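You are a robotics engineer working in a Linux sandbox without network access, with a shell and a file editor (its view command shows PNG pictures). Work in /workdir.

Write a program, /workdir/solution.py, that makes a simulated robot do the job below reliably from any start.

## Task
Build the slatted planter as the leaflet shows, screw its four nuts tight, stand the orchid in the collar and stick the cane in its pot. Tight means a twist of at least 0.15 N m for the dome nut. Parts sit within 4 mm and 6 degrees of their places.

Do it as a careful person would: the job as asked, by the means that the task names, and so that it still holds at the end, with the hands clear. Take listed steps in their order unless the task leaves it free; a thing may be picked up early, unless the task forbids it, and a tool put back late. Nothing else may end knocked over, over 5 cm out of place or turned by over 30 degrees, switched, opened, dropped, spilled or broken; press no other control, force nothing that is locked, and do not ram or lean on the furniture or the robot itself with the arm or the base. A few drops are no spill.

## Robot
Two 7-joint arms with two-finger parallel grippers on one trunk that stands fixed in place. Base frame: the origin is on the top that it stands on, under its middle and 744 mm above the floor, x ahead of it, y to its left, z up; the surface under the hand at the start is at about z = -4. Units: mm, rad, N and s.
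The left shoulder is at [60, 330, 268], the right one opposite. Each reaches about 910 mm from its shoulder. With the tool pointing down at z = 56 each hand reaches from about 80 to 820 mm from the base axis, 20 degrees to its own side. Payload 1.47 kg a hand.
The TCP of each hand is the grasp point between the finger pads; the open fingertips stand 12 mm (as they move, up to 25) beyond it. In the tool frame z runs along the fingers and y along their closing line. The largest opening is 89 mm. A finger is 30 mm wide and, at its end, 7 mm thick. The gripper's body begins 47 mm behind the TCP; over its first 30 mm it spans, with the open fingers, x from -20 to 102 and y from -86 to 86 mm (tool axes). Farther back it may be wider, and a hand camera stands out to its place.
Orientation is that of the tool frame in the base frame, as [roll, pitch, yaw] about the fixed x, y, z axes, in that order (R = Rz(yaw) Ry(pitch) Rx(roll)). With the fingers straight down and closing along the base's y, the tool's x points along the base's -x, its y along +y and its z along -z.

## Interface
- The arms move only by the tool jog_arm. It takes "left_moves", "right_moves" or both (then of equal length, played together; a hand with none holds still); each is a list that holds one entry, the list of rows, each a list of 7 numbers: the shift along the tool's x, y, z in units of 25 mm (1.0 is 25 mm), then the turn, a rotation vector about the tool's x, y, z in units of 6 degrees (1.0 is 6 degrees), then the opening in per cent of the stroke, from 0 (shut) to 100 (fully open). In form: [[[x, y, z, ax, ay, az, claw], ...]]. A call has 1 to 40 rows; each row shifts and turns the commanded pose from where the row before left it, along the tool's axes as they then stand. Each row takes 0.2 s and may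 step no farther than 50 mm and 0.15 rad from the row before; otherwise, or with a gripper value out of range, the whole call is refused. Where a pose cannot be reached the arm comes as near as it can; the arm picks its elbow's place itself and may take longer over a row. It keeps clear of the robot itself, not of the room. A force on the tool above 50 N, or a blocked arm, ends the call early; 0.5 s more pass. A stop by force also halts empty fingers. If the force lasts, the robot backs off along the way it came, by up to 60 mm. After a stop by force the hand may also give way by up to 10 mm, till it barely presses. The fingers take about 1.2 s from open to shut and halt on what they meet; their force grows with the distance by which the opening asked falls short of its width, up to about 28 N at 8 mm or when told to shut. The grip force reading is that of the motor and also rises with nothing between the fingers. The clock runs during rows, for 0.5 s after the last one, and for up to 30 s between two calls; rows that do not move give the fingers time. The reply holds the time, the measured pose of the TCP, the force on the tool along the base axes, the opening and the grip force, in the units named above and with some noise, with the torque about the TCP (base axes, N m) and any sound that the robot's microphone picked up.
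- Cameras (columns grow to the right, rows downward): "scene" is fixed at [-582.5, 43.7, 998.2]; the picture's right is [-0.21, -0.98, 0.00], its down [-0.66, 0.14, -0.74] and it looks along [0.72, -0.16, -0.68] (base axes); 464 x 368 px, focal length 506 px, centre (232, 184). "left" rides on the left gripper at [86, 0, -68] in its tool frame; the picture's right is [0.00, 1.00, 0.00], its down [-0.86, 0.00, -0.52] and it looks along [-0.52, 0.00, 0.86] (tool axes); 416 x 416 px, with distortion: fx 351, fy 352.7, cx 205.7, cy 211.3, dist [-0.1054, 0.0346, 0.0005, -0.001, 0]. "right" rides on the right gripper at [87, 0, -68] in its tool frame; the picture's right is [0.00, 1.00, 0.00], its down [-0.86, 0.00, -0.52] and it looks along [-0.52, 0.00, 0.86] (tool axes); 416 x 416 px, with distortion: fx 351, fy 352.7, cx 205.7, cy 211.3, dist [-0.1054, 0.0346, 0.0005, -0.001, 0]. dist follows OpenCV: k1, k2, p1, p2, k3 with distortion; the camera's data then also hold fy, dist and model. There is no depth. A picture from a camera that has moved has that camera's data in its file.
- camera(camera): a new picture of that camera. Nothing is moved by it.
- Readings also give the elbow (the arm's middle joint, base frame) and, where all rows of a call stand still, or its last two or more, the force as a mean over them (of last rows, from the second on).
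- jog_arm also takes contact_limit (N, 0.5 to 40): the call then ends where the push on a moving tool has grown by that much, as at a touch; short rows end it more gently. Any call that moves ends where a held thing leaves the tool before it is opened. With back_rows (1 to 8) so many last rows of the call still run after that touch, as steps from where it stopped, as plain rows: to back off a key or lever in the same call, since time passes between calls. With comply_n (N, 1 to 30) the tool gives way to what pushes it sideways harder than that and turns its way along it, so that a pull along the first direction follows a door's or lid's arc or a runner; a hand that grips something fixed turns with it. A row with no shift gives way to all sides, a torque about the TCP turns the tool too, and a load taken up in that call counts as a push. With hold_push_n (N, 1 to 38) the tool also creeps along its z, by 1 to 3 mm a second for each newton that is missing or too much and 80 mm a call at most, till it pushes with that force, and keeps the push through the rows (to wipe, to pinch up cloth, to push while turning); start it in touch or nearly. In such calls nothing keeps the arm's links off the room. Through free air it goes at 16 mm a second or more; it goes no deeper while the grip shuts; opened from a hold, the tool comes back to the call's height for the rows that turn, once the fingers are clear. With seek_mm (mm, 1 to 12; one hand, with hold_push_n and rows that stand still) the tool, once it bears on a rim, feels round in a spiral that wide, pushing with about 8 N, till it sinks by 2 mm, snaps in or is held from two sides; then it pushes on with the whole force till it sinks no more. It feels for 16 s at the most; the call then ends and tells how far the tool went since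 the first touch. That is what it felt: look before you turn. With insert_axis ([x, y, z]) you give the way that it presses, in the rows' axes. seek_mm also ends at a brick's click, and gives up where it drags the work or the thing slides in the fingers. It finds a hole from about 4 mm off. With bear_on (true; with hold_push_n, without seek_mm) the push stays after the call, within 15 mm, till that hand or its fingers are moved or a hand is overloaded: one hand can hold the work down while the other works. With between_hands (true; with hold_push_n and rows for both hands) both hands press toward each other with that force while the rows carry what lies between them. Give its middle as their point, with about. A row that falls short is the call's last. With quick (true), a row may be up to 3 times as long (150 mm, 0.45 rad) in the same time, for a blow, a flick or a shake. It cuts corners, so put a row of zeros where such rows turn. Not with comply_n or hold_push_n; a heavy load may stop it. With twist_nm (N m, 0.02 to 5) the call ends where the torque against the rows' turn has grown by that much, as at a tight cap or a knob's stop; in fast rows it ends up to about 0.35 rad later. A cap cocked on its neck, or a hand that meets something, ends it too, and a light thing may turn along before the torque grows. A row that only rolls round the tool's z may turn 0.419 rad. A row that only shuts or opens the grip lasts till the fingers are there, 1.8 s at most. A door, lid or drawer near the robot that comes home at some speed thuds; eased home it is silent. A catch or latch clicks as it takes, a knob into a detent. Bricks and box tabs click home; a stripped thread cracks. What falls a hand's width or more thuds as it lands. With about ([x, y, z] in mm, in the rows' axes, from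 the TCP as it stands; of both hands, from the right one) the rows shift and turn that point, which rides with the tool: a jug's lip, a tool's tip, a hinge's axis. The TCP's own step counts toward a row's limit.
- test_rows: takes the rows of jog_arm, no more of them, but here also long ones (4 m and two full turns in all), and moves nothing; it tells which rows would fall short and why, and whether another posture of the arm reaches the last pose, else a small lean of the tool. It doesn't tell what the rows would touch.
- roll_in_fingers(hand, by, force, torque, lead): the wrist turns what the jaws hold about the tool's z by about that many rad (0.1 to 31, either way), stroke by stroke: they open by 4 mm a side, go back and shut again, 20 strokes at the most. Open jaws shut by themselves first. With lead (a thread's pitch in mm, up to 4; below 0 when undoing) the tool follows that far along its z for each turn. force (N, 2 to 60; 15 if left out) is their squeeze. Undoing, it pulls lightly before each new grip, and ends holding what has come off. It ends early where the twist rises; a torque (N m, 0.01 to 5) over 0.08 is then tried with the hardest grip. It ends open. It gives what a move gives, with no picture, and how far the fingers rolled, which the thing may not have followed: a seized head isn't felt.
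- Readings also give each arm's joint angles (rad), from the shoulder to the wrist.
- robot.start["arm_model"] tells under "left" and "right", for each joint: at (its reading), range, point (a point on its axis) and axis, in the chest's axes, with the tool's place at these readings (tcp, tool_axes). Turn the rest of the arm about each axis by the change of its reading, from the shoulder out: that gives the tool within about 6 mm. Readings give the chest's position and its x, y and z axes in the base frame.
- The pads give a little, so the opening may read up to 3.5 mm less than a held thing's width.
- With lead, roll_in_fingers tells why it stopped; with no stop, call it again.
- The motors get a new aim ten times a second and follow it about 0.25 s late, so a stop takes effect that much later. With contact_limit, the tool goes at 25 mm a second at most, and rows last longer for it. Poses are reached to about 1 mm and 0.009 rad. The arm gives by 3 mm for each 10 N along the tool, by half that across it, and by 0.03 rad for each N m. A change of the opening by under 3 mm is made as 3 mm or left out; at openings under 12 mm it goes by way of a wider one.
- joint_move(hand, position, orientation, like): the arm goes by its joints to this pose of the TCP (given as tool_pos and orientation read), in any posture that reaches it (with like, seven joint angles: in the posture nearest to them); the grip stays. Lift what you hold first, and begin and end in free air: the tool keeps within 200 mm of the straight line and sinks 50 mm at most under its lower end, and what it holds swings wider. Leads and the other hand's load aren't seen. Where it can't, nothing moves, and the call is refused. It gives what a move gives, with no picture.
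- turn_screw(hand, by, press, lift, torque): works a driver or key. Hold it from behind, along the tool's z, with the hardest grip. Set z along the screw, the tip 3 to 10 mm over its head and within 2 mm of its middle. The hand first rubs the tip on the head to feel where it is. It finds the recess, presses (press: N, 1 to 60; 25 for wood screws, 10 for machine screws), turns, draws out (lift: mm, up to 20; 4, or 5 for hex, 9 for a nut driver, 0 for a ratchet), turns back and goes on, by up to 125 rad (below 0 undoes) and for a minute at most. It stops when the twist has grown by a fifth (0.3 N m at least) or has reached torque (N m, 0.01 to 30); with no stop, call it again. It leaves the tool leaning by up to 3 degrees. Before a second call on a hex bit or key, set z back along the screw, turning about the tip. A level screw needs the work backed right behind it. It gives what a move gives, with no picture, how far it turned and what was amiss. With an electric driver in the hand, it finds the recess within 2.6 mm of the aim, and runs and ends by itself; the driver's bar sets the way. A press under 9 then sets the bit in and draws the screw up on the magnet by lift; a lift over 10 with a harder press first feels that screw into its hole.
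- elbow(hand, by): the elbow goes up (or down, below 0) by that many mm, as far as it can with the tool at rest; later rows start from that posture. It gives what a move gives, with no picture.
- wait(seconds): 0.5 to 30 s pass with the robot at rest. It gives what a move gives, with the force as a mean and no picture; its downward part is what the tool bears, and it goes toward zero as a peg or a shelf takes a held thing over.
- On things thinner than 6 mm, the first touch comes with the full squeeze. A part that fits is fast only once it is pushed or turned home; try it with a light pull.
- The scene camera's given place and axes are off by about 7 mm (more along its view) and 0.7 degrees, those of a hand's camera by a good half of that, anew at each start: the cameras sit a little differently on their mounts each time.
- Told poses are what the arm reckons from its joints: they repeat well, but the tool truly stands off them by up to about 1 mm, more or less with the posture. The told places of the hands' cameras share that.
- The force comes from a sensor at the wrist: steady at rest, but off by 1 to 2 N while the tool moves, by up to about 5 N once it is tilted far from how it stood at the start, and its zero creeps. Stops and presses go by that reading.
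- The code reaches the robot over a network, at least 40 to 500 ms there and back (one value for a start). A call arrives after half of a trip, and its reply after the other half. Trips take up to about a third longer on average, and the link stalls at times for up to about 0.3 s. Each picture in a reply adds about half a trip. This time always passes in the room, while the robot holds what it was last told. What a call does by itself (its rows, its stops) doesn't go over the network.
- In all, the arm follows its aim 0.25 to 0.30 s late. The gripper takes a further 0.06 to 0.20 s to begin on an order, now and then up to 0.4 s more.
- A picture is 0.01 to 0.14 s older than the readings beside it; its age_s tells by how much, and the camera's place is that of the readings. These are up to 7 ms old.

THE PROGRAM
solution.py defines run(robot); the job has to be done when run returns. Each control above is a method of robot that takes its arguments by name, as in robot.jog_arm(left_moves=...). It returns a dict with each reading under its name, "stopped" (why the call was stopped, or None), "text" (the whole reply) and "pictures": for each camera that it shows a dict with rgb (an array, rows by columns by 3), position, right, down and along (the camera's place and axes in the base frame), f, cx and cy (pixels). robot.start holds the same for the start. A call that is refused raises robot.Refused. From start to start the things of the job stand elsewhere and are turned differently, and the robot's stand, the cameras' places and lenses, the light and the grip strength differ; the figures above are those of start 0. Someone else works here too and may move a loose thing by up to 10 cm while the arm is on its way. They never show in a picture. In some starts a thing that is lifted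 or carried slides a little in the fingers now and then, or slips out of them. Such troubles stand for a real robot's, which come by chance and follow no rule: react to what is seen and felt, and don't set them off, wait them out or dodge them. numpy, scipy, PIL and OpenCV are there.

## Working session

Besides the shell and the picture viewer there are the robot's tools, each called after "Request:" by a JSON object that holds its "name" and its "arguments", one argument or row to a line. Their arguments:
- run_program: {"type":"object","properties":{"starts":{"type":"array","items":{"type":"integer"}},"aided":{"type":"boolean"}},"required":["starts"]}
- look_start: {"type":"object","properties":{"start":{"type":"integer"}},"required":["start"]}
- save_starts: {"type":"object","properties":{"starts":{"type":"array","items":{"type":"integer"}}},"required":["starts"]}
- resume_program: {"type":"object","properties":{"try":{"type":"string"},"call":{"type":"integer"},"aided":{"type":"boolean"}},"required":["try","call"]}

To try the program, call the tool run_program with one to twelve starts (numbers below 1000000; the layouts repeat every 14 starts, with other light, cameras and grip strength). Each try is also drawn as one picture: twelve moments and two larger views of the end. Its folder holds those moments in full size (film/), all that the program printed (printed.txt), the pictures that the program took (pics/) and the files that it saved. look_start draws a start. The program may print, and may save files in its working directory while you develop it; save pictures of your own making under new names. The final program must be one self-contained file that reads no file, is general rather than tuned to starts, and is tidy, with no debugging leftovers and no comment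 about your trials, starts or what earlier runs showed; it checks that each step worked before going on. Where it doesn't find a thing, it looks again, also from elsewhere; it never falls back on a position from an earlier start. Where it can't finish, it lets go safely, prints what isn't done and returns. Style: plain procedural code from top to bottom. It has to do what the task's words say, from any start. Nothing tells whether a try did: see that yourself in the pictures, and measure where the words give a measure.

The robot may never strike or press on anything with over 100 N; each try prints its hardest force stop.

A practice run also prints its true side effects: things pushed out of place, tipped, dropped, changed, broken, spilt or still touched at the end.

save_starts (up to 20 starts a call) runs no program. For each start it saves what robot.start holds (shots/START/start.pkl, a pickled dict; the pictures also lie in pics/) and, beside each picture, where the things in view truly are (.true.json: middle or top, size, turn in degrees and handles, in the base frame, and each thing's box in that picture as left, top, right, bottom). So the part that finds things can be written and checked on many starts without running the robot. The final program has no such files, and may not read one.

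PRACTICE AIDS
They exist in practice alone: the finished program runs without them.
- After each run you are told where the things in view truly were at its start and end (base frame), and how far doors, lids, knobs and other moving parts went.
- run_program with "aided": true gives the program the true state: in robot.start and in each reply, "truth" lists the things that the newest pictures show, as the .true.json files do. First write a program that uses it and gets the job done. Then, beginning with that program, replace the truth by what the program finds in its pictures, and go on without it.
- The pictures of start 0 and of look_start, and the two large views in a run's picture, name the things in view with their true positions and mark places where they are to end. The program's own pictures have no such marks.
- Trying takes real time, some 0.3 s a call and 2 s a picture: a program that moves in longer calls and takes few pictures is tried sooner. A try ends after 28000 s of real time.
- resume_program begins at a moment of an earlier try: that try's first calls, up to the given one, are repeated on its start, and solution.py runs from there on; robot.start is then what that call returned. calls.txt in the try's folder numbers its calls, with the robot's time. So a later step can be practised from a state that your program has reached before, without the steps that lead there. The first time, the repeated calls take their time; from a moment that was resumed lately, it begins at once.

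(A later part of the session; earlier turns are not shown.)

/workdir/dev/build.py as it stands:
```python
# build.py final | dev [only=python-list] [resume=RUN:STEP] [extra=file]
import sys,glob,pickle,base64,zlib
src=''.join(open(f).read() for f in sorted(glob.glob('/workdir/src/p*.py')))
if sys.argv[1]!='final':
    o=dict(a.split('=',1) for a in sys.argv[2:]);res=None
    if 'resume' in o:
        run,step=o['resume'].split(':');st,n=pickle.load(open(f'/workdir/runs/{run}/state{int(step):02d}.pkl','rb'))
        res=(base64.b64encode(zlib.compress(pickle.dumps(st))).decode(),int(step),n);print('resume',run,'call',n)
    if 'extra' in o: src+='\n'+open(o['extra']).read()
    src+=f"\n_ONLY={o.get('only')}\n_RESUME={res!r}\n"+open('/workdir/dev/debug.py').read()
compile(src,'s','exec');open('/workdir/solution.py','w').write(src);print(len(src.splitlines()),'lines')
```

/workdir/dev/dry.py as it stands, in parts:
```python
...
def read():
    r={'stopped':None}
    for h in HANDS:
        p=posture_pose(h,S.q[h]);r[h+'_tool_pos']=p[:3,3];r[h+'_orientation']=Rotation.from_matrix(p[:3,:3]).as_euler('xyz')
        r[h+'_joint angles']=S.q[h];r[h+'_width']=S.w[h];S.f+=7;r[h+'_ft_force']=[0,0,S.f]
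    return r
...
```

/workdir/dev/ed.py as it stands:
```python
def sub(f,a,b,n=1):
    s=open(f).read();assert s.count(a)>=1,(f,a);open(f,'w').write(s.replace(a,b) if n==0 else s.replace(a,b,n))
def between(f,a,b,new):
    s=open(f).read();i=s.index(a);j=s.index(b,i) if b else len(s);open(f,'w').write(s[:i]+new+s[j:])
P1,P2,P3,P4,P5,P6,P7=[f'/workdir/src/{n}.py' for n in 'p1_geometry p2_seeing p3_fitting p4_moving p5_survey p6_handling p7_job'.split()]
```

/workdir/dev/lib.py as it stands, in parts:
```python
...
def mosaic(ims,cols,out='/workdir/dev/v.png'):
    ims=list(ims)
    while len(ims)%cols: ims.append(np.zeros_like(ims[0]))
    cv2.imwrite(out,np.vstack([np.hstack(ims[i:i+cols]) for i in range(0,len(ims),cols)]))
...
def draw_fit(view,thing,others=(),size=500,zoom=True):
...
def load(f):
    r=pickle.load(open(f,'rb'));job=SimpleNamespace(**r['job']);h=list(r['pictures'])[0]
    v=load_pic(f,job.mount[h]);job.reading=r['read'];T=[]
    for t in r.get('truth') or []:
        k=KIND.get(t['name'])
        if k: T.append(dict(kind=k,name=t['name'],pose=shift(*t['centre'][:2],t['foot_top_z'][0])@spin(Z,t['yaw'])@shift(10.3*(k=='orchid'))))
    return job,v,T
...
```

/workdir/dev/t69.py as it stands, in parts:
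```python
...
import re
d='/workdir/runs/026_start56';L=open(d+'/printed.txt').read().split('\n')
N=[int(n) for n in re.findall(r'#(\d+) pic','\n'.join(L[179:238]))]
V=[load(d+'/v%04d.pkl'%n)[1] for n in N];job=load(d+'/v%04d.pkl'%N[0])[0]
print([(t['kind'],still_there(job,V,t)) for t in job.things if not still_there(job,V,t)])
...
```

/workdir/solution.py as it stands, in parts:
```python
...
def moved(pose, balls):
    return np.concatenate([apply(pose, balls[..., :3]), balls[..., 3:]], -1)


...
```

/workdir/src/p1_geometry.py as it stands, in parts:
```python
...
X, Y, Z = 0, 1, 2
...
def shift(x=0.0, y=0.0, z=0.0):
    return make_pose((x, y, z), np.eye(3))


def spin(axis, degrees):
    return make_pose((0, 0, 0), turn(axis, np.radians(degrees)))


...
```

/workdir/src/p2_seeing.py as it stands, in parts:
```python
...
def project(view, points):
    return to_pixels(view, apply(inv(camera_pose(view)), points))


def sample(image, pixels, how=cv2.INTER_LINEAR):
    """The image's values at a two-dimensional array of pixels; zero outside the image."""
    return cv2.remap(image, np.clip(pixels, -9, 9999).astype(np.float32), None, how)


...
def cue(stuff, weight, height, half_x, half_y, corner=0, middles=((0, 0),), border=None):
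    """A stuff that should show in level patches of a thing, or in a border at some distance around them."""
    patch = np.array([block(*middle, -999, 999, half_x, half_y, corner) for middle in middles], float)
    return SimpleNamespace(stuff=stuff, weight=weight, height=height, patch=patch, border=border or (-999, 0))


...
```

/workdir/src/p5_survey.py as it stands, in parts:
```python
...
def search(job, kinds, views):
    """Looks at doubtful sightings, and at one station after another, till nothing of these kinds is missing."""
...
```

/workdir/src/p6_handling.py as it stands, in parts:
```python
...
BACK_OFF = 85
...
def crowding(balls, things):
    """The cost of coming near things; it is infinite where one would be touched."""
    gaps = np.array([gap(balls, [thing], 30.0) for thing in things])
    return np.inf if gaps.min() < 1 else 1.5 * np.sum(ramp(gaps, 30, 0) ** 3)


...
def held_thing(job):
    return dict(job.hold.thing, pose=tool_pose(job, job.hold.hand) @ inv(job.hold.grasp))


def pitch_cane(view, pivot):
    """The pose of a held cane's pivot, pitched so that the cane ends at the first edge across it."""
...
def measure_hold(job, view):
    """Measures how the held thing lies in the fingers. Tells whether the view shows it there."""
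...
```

```bash
cd /workdir/dev; awk '/Trouble with a nut: the nut does/{exit} /^STEP/{s=""} {s=s"\n"$0} END{print s}' ../runs/026_start63/printed.txt | grep -E "pic|fit pivot|fit nut" | sed -e 's/\[[0-9.]*s\]//; s/  */ /g' | head -14 | cut -c1-100; cat > t70.py <<'E'
from lib import *
import re
d='/workdir/runs/026_start63';t=open(d+'/printed.txt').read();b=t.index('Trouble with a nut: the nut does');a=t.rindex('STEP',0,b)
N=[int(n) for n in re.findall(r'#(\d+) pic',t[a:b])];ims=[]
for f in [d+'/v%04d.pkl'%n for n in (N[1],N[2],N[-1])]+['/workdir/runs/026_start62/v0841.pkl']:
    job,v,T=load(f);ims.append(draw_fit(v,held_thing(job),size=300))
mosaic(ims,4)
h=job.hold;t=held_thing(job);h.grasp=h.way.grasp;t=held_thing(job)
pv={"kind": "pivot", "pose": t["pose"] @ h.way.pivot, "parts": [('cane', inv(h.way.pivot))]}
poses=[pv['pose']@spin(Y,d) for d in np.arange(-16,16,.25)]
c=sample(v.contrast,project(v,np.array([[(p@shift(y=y)@pv['parts'][0][1])[:3,3] for p in poses] for y in (-1,0,1)]))).mean(0)
print(norm(c[6:]-c[:-6],axis=1)[::3].round(1))
E
python3 t70.py
```

```text
 best_hold 4.90 left (610.0 84.0 -6.5 h0.0 t0.0) pick 1.89 grasp (0.0 0.0 27.8 h-120.0 t0.0) 
 #630 pic
 fit nut (610.9 84.6 -6.3 h0.0 t0.0) d[0.92 0.62 0.28 0. 0. 0. ] share 0.95 
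 #636 pic
 fit pivot (611.3 84.8 41.9 h-120.0 t0.0) d[ 0.39 0.24 0.02 -0. -0. -0. ] share 0.95 
 #639 pic
 fit pivot (393.0 -149.5 128.6 h88.6 t0.3) d[-2.26 0.17 -0.03 -0. -0. 0. ] share 0.65 
 #645 pic
 fit pivot (393.6 -148.6 104.3 h88.2 t0.5) d[ 0.18 0.1 -0.01 0. 0. 0. ] share 0.82 
 #647 pic
 fit pivot (393.9 -149.8 115.6 h88.2 t0.2) d[-1.41 -0.45 -0.02 0. -0. -0. ] share 0.71 
 #653 pic
 fit pivot (393.8 -149.9 106.5 h88.2 t0.2) d[-0.97 -0.22 -0.02 -0. -0. 0. ] share 0.62 
 #655 pic
[0.  0.1 0.1 0.  0.1 0.1 0.1 0.1 0.1 0.1 0.  0.  0.1 0.2 0.1 0.1 0.1 0.2 0.3 0.6 0.8 0.5 0.3 0.4 0.3 0.4 0.3 0.1 0.1 0.2 0.2 0.2 0.1 0.3 0.4 0.4 0.3 1.  2.6 2.1 1. ]
```

View /workdir/dev/v.png

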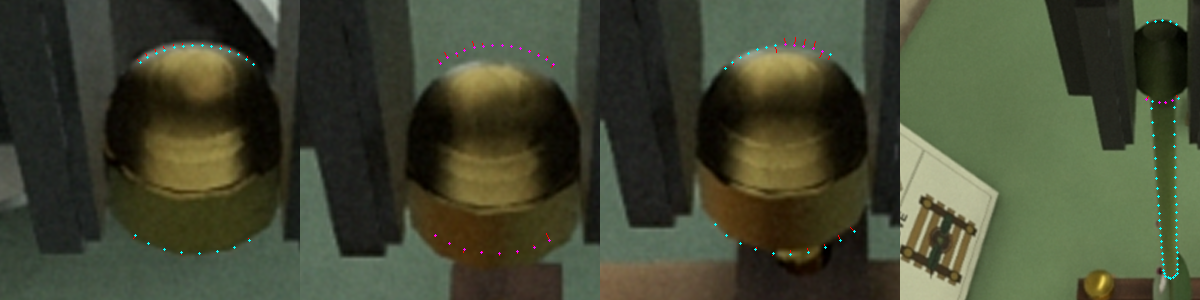

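```bash
cd /workdir/dev; python3 - <<'E'
from ed import *
between(P6,'def pitch_cane(','def measure_hold(','''def pitch_cane(view, pivot):
    """The pose of a held cane's pivot, pitched so that the cane ends at the first edge across it.

    Where the end is expected, a faint edge will do.
    """
    pitches, tip = np.arange(-17, 15, 0.25), spin(Y, 1.2) @ pivot["parts"][0][1]
    poses = [pivot["pose"] @ spin(Y, degrees) for degrees in pitches]
    ends = [[(pose @ shift(y=aside) @ tip)[:3, 3] for pose in poses] for aside in (-1, 0, 1)]
    profile = sample(view.contrast, project(view, ends)).mean(0)
    change = np.pad(norm(profile[6:] - profile[:-6], axis=1), 3)
    peaks = change >= cv2.dilate(change, np.ones(9)).ravel()
    return next((poses[i] for i in np.flatnonzero(peaks & (change > np.where(abs(pitches) < 1.3, 0.4, 0.9)))),
                pivot["pose"])


''')
E
cat > t71.py <<'E'
import re,glob,ast,sys,numpy as np
for d in sorted(glob.glob(f'/workdir/runs/{sys.argv[1]}_start*')):
    L=open(d+'/printed.txt').read().split('\n');S=[]
    for i,l in enumerate(L):
        if 'twist_nm' in l and 'STOP' in l:
            M=[]
            for m in L[i+4:i+26]:
                g=re.search(r'M \[.*?, .*?, (.*?)\] q7 \S+ w (\S+)',m)
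                if not g or float(g[2])>30 or 'twist_nm' in m: break
                M.append(round(100*float(g[1])))
            S.append(','.join(map(str,M[-4:])))
    T=[ast.literal_eval(l[6:]) for l in L if l.startswith('TRUTH')];Y={}
    for t in T:
        f=[x for x in t if 'frame' in x[0]]
        for x in t:
            if f and 'nut' in x[0] and x[1][2]>60: Y.setdefault(int((np.degrees(np.arctan2(x[1][1]-f[0][1][1],x[1][0]-f[0][1][0]))-f[0][2])%360//90),[]).append(round(x[2]-f[0][2])%360)
    print(d[-2:],' | '.join(S),'drift',[y[-1]-y[0] for y in Y.values()])
E
python3 t71.py 026
```

```text
53 15,20,22,23 | 17,18,21,24 | 15,17,20,22 | 13,19,20,22 drift [-1, 0, 0, 0]
54  | 16,16,20,24 | 17,19,21,24 | 10,16,19,23 drift [1, 0, 0]
55 11,18,20,23 | -6,15,21,22 |  |  drift [1, -1, 0, 0]
56  drift []
57 16,20,21,26 | 8,10,14,17 | 11,14,19,20 | 15,13,22 drift [0, 0, 0]
58 19,18,20,27 | 13,18,23,28 | 4,19,22,25 | -8,12,27 drift [0, 0, 0]
59 14,20,22,25 | 2,-5,11,28 | 17,18,22,27 | 12,16,23,24 drift [1, 0, 1, 0]
60 17,21,21,25 | -7,10,16,18 | 14,18,20,25 | -7,9,22,24 drift [1, 0, 0]
61 20,21,23,28 | 19,23,24,28 | 17,20,23,25 | 19,21,22,27 drift [0, 1, 0]
62 7,22,22,26 | 2,-7,1,24 | 14,16,21,25 | 16,21,18,29 drift [0, 0, 0, 0]
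63 19,19,23,25 | 16,20,23,27 | -6,14,19,23 |  drift [0, -1, -1, 0]
65 21,22,24,27 | 23,25,24,27 | 22,24 | 19,22,23,31 drift [1, 1, 0]
```

```bash
cd /workdir; F(){ grep -v "err \|REFUSED" | sed -e 's/\[[0-9.]*s\]//; s/  */ /g; s/ q \[.*//; s/jog_a . \[[^]]*\] F \[[^]]*\]//' | cut -c1-115; }; grep -m1 -A5 "twist_nm.*STOP" runs/026_start54/printed.txt | F; echo; grep -m2 -B4 -A9 "twist_nm.*STOP" runs/026_start57/printed.txt | tail -14 | F; python3 - <<'E'
import re,glob,numpy as np
for d in sorted(glob.glob('/workdir/runs/026_start*')):
    L=open(d+'/printed.txt').read().split('\n');A=[]
    for i,l in enumerate(L):
        if 'twist_nm' in l:
            g=[re.search(r'M \[.*?, .*?, (.*?)\]',m) for m in L[i+1:i+3]]
            if all(g): A.append([float(x[1]) for x in g])
    if A: A=np.array(A);print(d[-2:],A.mean(0).round(3),np.std(np.diff(A,axis=0),0).round(3),end='; ')
E
```

```text
 #383 848s  oF13 M [-0.04, -0.07, -0.04] q7 2.199 w 21.3 26.4 q {'twist_nm': 0.1} STOP stopped in row 3 (left hand)
 #384 849s  oF13 M [-0.08, -0.07, 0.01] q7 2.199 w 35.7 0.0 q 
 #385 851s  oF13 M [-0.07, -0.08, 0.0] q7 2.62 w 35.7 0.1 q 
 #386 852s  oF13 M [-0.04, -0.11, 0.03] q7 2.618 w 22.8 26.7 q 
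 NEWPOS planter frame [290.0, -71.0, 47.0] 157.0 0 [148.0, 148.0, 105.0]
 NEWPOS dark slat [342.0, -93.0, 83.0] 67.0 0 [148.0, 18.0, 14.0]

 #467 1070s  oF12 M [-0.11, -0.11, -0.05] q7 1.965 w 35.7 0.1 q 
 NEWPOS dark slat [345.0, -111.0, 83.0] -30.0 0 [148.0, 18.0, 14.0]
 #468 1074s  oF12 M [-0.1, -0.13, -0.05] q7 -1.967 w 35.7 0.0 q 
 #469 1076s  oF12 M [-0.15, -0.1, -0.06] q7 -1.962 w 22.0 27.6 q 
 #470 1081s  oF13 M [-0.13, -0.12, -0.14] q7 1.695 w 21.2 27.6 q {'twist_nm': 0.1} STOP stopped in row 14 (right ha
 #471 1082s  oF12 M [-0.13, -0.14, -0.04] q7 1.686 w 35.7 0.1 q 
 #472 1084s  oF12 M [-0.08, -0.08, -0.05] q7 0.78 w 35.7 0.0 q 
 #473 1086s  oF12 M [-0.11, -0.12, -0.04] q7 0.78 w 22.9 28.1 q 
 #474 1087s  oF12 M [-0.17, -0.1, 0.04] q7 0.824 w 22.3 27.7 q 
 #475 1088s  oF12 M [-0.11, -0.07, -0.01] q7 0.864 w 22.3 28.2 q 
 #476 1090s  oF12 M [-0.09, -0.1, -0.03] q7 0.913 w 22.0 28.6 q 
 #477 1091s  oF12 M [-0.11, -0.12, -0.08] q7 0.958 w 21.5 28.1 q 
 #478 1092s  oF12 M [-0.1, -0.13, 0.08] q7 0.998 w 21.2 27.5 q 
 #479 1094s  oF12 M [-0.11, -0.12, 0.1] q7 1.044 w 21.2 27.4 q 
53 [-0.007 -0.009] [0.008 0.007]; 54 [-0.004 -0.004] [0.011 0.012]; 55 [-0.01  -0.009] [0.007 0.008]; 57 [-0.025 -0.027] [0.008 0.01 ]; 58 [0.005 0.003] [0.007 0.008]; 59 [0.008 0.008] [0.008 0.008]; 60 [0.002 0.002] [0.01 0.01]; 61 [0.02  0.019] [0.008 0.008]; 62 [0.012 0.009] [0.006 0.006]; 63 [-0.002 -0.004] [0.008 0.007]; 65 [0.021 0.019] [0.009 0.01 ]; 
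```

```bash
cd /workdir; awk 'length>120{print FILENAME":"FNR": "$0}' src/*.py; python3 dev/build.py final; python3 - <<'E'
import ast,re
s=open('/workdir/solution.py').read();t=ast.parse(s)
names=[n.name for n in t.body if isinstance(n,ast.FunctionDef)]+[x.id for n in t.body if isinstance(n,ast.Assign) for y in n.targets for x in ast.walk(y) if isinstance(x,ast.Name)]
print([n for n in names if len(re.findall(r'\b'+n+r'\b',s))<2],[n for n in set(names) if names.count(n)>1])
E
```

```text
src/p2_seeing.py:130:         for z, weight, pictures, spaces in PRINT for stuff, half, places in (("ink", 14, pictures), ("bare", 6, spaces))]),
src/p6_handling.py:60:         cost += crowding(np.vstack([moved(pose @ shift(z=-back), fingers) for back in (0, 15, 35, 60, BACK_OFF)]), things)
1896 lines
['run'] []
```

```bash
cd /workdir && sed -n 125,135p src/p2_seeing.py && echo ---- && sed -n 52,66p src/p6_handling.py && wc -l src/*.py && cat dev/build.py
```

```text
         (108, 0.4, (150, 50, -50, -150), (100, 0, -100)), (184, 0.25, (150, 50, -50, -150), (100, 0, -100))]
# For each kind: the headings to try, in degrees, and the cues.
LOOKS = {
    "leaflet": (range(0, 360, 3), [
        cue(stuff, weight, z, 4, half, middles=[(0.577 * z, y) for y in places])
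        for z, weight, pictures, spaces in PRINT for stuff, half, places in (("ink", 14, pictures), ("bare", 6, spaces))]),
    "holder": (range(0, 90, 6), [
        cue("wood", 0.5, 2, 30, 30), cue("pale", 0.5, 33, 22, 22), cue("table", 0.7, 0, 30, 30, border=(5, 13))]),
    "orchid": (range(0, 180, 10), [
        cue("dark", 0.2, 5, 22, 22, 22), cue("dark", 0.2, 50, 24, 24, 24), cue("dark", 0.3, 92, 27, 27, 27),
        cue("leaf", 0.4, 114, 12, 8, middles=[(-43, 0), (43, 0)]), cue("table", 0.2, 0, 27, 27, 27, border=(20, 60))]),
----

def stance(hand, pose, width, rise, things):
    """The cost of working at a tool pose, and the postures for standing back from it and for standing over it."""
    if not any(thing["kind"] == "arm" for thing in things):
        things = [*things, ASIDE[OTHER[hand]]]
    cost, posture = best_posture(hand, pose, things)
    if cost < np.inf:
        fingers = hand_balls(width)
        cost += crowding(np.vstack([moved(pose @ shift(z=-back), fingers) for back in (0, 15, 35, 60, BACK_OFF)]), things)
        cost += 0 if arm_gap(hand, posture[None], fingers, [])[0] > 6 else np.inf
    if cost == np.inf:
        return np.inf, None, None
    back_cost, back = best_posture(hand, pose @ shift(z=-BACK_OFF), things, posture)
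    over_cost, over = best_posture(hand, shift(z=rise) @ pose, things, posture)
    return cost + 0.2 * (back_cost + over_cost), back, over
  330 src/p1_geometry.py
  215 src/p2_seeing.py
  132 src/p3_fitting.py
  219 src/p4_moving.py
  304 src/p5_survey.py
  338 src/p6_handling.py
  358 src/p7_job.py
 1896 total
# build.py final | dev [only=python-list] [resume=RUN:STEP] [extra=file]
import sys,glob,pickle,base64,zlib
src=''.join(open(f).read() for f in sorted(glob.glob('/workdir/src/p*.py')))
if sys.argv[1]!='final':
    o=dict(a.split('=',1) for a in sys.argv[2:]);res=None
    if 'resume' in o:
        run,step=o['resume'].split(':');st,n=pickle.load(open(f'/workdir/runs/{run}/state{int(step):02d}.pkl','rb'))
        res=(base64.b64encode(zlib.compress(pickle.dumps(st))).decode(),int(step),n);print('resume',run,'call',n)
    if 'extra' in o: src+='\n'+open(o['extra']).read()
    src+=f"\n_ONLY={o.get('only')}\n_RESUME={res!r}\n"+open('/workdir/dev/debug.py').read()
compile(src,'s','exec');open('/workdir/solution.py','w').write(src);print(len(src.splitlines()),'lines')
```

```bash
cd /workdir && grep -n "def pitch_cane" -A48 src/*.py | cut -d- -f3- | cut -c1-140
```

```text
src/p6_handling.py:137:def pitch_cane(view, pivot):
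    """The pose of a held cane's pivot, pitched so that the cane ends at the first edge across it.

    Where the end is expected, a faint edge will do.
    """
    pitches, tip = np.arange(-17, 15, 0.25), spin(Y, 1.2) @ pivot["parts"][0][1]
    poses = [pivot["pose"] @ spin(Y, degrees) for degrees in pitches]
    ends = [[(pose @ shift(y=aside) @ tip)[:3, 3] for pose in poses] for aside in (-1, 0, 1)]
    profile = sample(view.contrast, project(view, ends)).mean(0)
    change = np.pad(norm(profile[6:] - profile[:-6], axis=1), 3)
    peaks = change >= cv2.dilate(change, np.ones(9)).ravel()
    return next((poses[i] for i in np.flatnonzero(peaks & (change > np.where(abs(pitches) < 1.3, 0.4, 0.9)))),
                pivot["pose"])


def measure_hold(job, view):
    """Measures how the held thing lies in the fingers. Tells whether the view shows it there."""
    hold, thing = job.hold, held_thing(job)
    pivot = {"kind": "pivot", "pose": thing["pose"] @ hold.way.pivot, "parts": [(thing["kind"], inv(hold.way.pivot))]}
    trials = [(pivot["pose"], spread) for spread in IN_HAND[thing["kind"]]]
    if thing["kind"] == "cane":
        if not hold.way.fits or gap(moved(thing["pose"], np.zeros((1, 4))), obstacles(job)) < 0:
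            return False  # its tip is out of sight
        pivot["pose"] = fit(view, pivot, trials[0][1])[0]
        trials = [(pitch_cane(view, pivot), trials[0][1])]
    pose, share = best_fit(view, pivot, trials, [job.frame], 0.92)
    if share > 0.55:
        hold.grasp = hold.way.pivot @ inv(pose) @ tool_pose(job, hold.hand)
    return share > 0.55


def check_hold(job):
    """Makes sure of the held thing by touch and, unless it is hard to see, by eye. Returns the view."""
    view, kind = look(job, job.hold.hand), job.hold.thing["kind"]
    if not holds_on(job) or not (measure_hold(job, view) or kind in ("nut", "cane")):
        raise RuntimeError(f"the {kind} does not show in the fingers")
    return view


def upward_force(job, hand):
    return job.reading[hand + "_ft_force"][Z]


def close_on(job, hold, pose):
    """Brings the open fingers to a pose and shuts them. Tells whether they hold the thing; else they draw back."""
    hand, way = hold.hand, hold.way
    set_fingers(job, hand, way.open)
    must_glide(job, hand, pose @ shift(z=-BACK_OFF if hold.thing["kind"] == "orchid" else -30))
    free = upward_force(job, hand)
```

```bash
cd /workdir && python3 - <<'E'
import re
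p='src/p2_seeing.py';s=open(p).read()
a='''        cue(stuff, weight, z, 4, half, middles=[(0.577 * z, y) for y in places])
        for z, weight, pictures, spaces in PRINT for stuff, half, places in (("ink", 14, pictures), ("bare", 6, spaces))]),'''
b='''        cue(stuff, weight, z, 4, half, middles=[(0.577 * z, y) for y in places])
        for z, weight, pictures, spaces in PRINT
        for stuff, half, places in (("ink", 14, pictures), ("bare", 6, spaces))]),'''
assert a in s;open(p,'w').write(s.replace(a,b))
p='src/p6_handling.py';s=open(p).read()
a='''        cost += crowding(np.vstack([moved(pose @ shift(z=-back), fingers) for back in (0, 15, 35, 60, BACK_OFF)]), things)
'''
b='''        way_in = np.vstack([moved(pose @ shift(z=-back), fingers) for back in (0, 15, 35, 60, BACK_OFF)])
        cost += crowding(way_in, things)
'''
assert a in s;open(p,'w').write(s.replace(a,b))
E
python3 dev/build.py final && awk 'length>120' solution.py | wc -l && cat dev/debug.py | head -80
```

```text
1898 lines
0


# ======== DEV HOOKS ========
import pickle as _pk, time as _tm, base64 as _b64, zlib as _zl
np.set_printoptions(precision=2,suppress=True,linewidth=220)
_G={'n':0,'t0':_tm.time()}
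def _sb(a,b):
    s=step_between(a,b);return np.r_[s[:3],np.degrees(s[3:])]
def _ps(p): return '(%.1f %.1f %.1f h%.1f t%.1f)'%(*p[:3,3],heading(p[:3,0]),tilt(p))
class _R:
    def __init__(s,r): s.r=r;s.start=r.start;s.Refused=r.Refused
    def __getattr__(s,k):
        def f(**kw):
            try: r=getattr(s.r,k)(**kw)
            except s.r.Refused as e: print('  REFUSED',k,{a:np.round(b,2) if a!='hand' else b for a,b in kw.items() if 'moves' not in a},e);raise
            _G['n']+=1;n=_G['n']
            h=kw.get('hand') or ('left' if 'left_moves' in kw else 'right')
            if k=='camera':
                j=_G['job'];p=r['pictures'][kw['camera']]
                _pk.dump(dict(pictures=r['pictures'],truth=r.get('truth'),read={a:b for a,b in j.reading.items() if a!='pictures'},job=_state(j)),open('v%04d.pkl'%n,'wb'));print('  #%d pic'%n)
            elif h+'_tool_pos' in r:
                print('  #%d %.0fs %s %s'%(n,r['time_s'],k[:5],h[0]),np.array(r[h+'_tool_pos']),'F',r[h+'_ft_force'],'oF%.0f'%r[OTHER[h]+'_ft_force'][2],'M',r[h+'_moment'],'q7',r[h+'_joint angles'][6],'w',r[h+'_width'],r[h+'_finger_force'],'q',np.array(r[h+'_joint angles']) if k=='joint_move' else '',{a:b for a,b in kw.items() if a not in('hand','position','orientation','like') and 'moves' not in a} or '','STOP '+r['stopped'][:130] if r['stopped'] else '',{a:b for a,b in r.items() if not a.startswith(('stopped','left_','right_','chest','left joints','right joints')) and a not in('text','stopped','time_s','truth','pictures')} or '')
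            if 'truth' in r:
                _G['truth']=r['truth'];K=_G.setdefault('known',list(s.start.get('truth') or []));j=_G['job']
                for t in r['truth']:
                    c=np.array(t['centre'])
                    if j.hold and j.hold.thing['kind'] in t['name'] and h+'_tool_pos' in r and r[j.hold.hand+'_width']>4 and norm(c-r[j.hold.hand+'_tool_pos'])<(90 if 'orchid' in t['name'] else 62): continue
                    if k!='camera' and not any(u['name']==t['name'] and norm(c-u['centre'])<4 for u in K):
                        K.append(t);print('  NEWPOS',t['name'],t['centre'],t['yaw'],t['tilt'],t['size'])
            return r
        return f
def _state(j): return {k:v for k,v in vars(j).items() if k not in('robot','reading')}
def _trace(name,show):
    f=globals()[name]
    def g(*a,**k):
        t=_tm.process_time();r=f(*a,**k);m=show(r,*a,**k)
        if m: print(' ',name,m,'[%.1fs]'%(_tm.process_time()-t))
        return r
    globals()[name]=g
_trace('fit',lambda r,v,t,*a,**k:'%s %s d%s share %.2f'%(t['kind'],_ps(r[0]),_sb(t['pose'],r[0]),r[1]))
_trace('sightings',lambda r,j,v,kind,*a,**k:kind+' '+' '.join('%.2f(%d,%d,%d)'%(t['score'],*t['pose'][:2,3],heading(t['pose'][:3,0])) for t in r[:12]))
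_trace('calibrate',lambda r,j,h:'%s %s %s frame %s'%(h,j.mount[h][:3],np.degrees(j.mount[h][3:]),_ps(j.frame['pose'])))
_trace('glide',lambda r,j,h,g,*a,**k:'err %s %s'%(tool_pose(j,h)[:3,3]-g[:3,3],_sb(g,tool_pose(j,h))[3:]))
_trace('travel',lambda r,j,h,g,*a,**k:'err %s'%(tool_pose(j,h)[:3,3]-j.aim[h][:3,3]))
_trace('best_hold',lambda r,*a,**k:'%.2f %s %s pick %.2f grasp %s'%(r[0],r[1].hand,_ps(r[1].thing['pose']),r[1].cost,_ps(r[1].grasp@DOWN)) if r[1] else 'none')
_begin,_list=begin,list_steps
def begin(robot):
    j=_G['job']=_begin(_R(robot))
    if _RESUME: vars(j).update(_pk.loads(_zl.decompress(_b64.b64decode(_RESUME[0]))));_G['n']=_RESUME[2]
    if j.frame and 'parts' not in j.frame:
        j.frame['parts']=j.built;of_kind(j,'leaflet')[0]['parts']=[('sheet',spin(Y,30))]
    return j
def list_steps():
    def wrapped(i,name,step):
        def g(j,*a):
            print('STEP',i,name,'call',_G['n'],'real %.0fs'%(_tm.time()-_G['t0']))
            if i not in _G: _G[i]=1;_pk.dump((_state(j),_G['n']),open('state%02d.pkl'%i,'wb'))
            step(j,*a)
            if _G.get('truth'): print('TRUTH',[(t['name'][-6:],t['centre'],t['yaw'],t['tilt']) for t in _G['truth'] if 'slat' not in t['name']])
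            _G[i+1]=1;_pk.dump((_state(j),_G['n']),open('state%02d.pkl'%(i+1),'wb'))
        return g
    L=[(n,wrapped(i,n,s),a) for i,(n,s,a) in enumerate(_list())]
    return [x for i,x in enumerate(L) if i>=(_RESUME[1] if _RESUME else 0) and (_ONLY is None or i in _ONLY)]
_run=run
def run(robot):
    import traceback
    try: _run(robot)
    except Exception: print('CRASH',traceback.format_exc())
    print('END real %.0fs calls %d'%(_tm.time()-_G['t0'],_G['n']));print(' '*2500)
```

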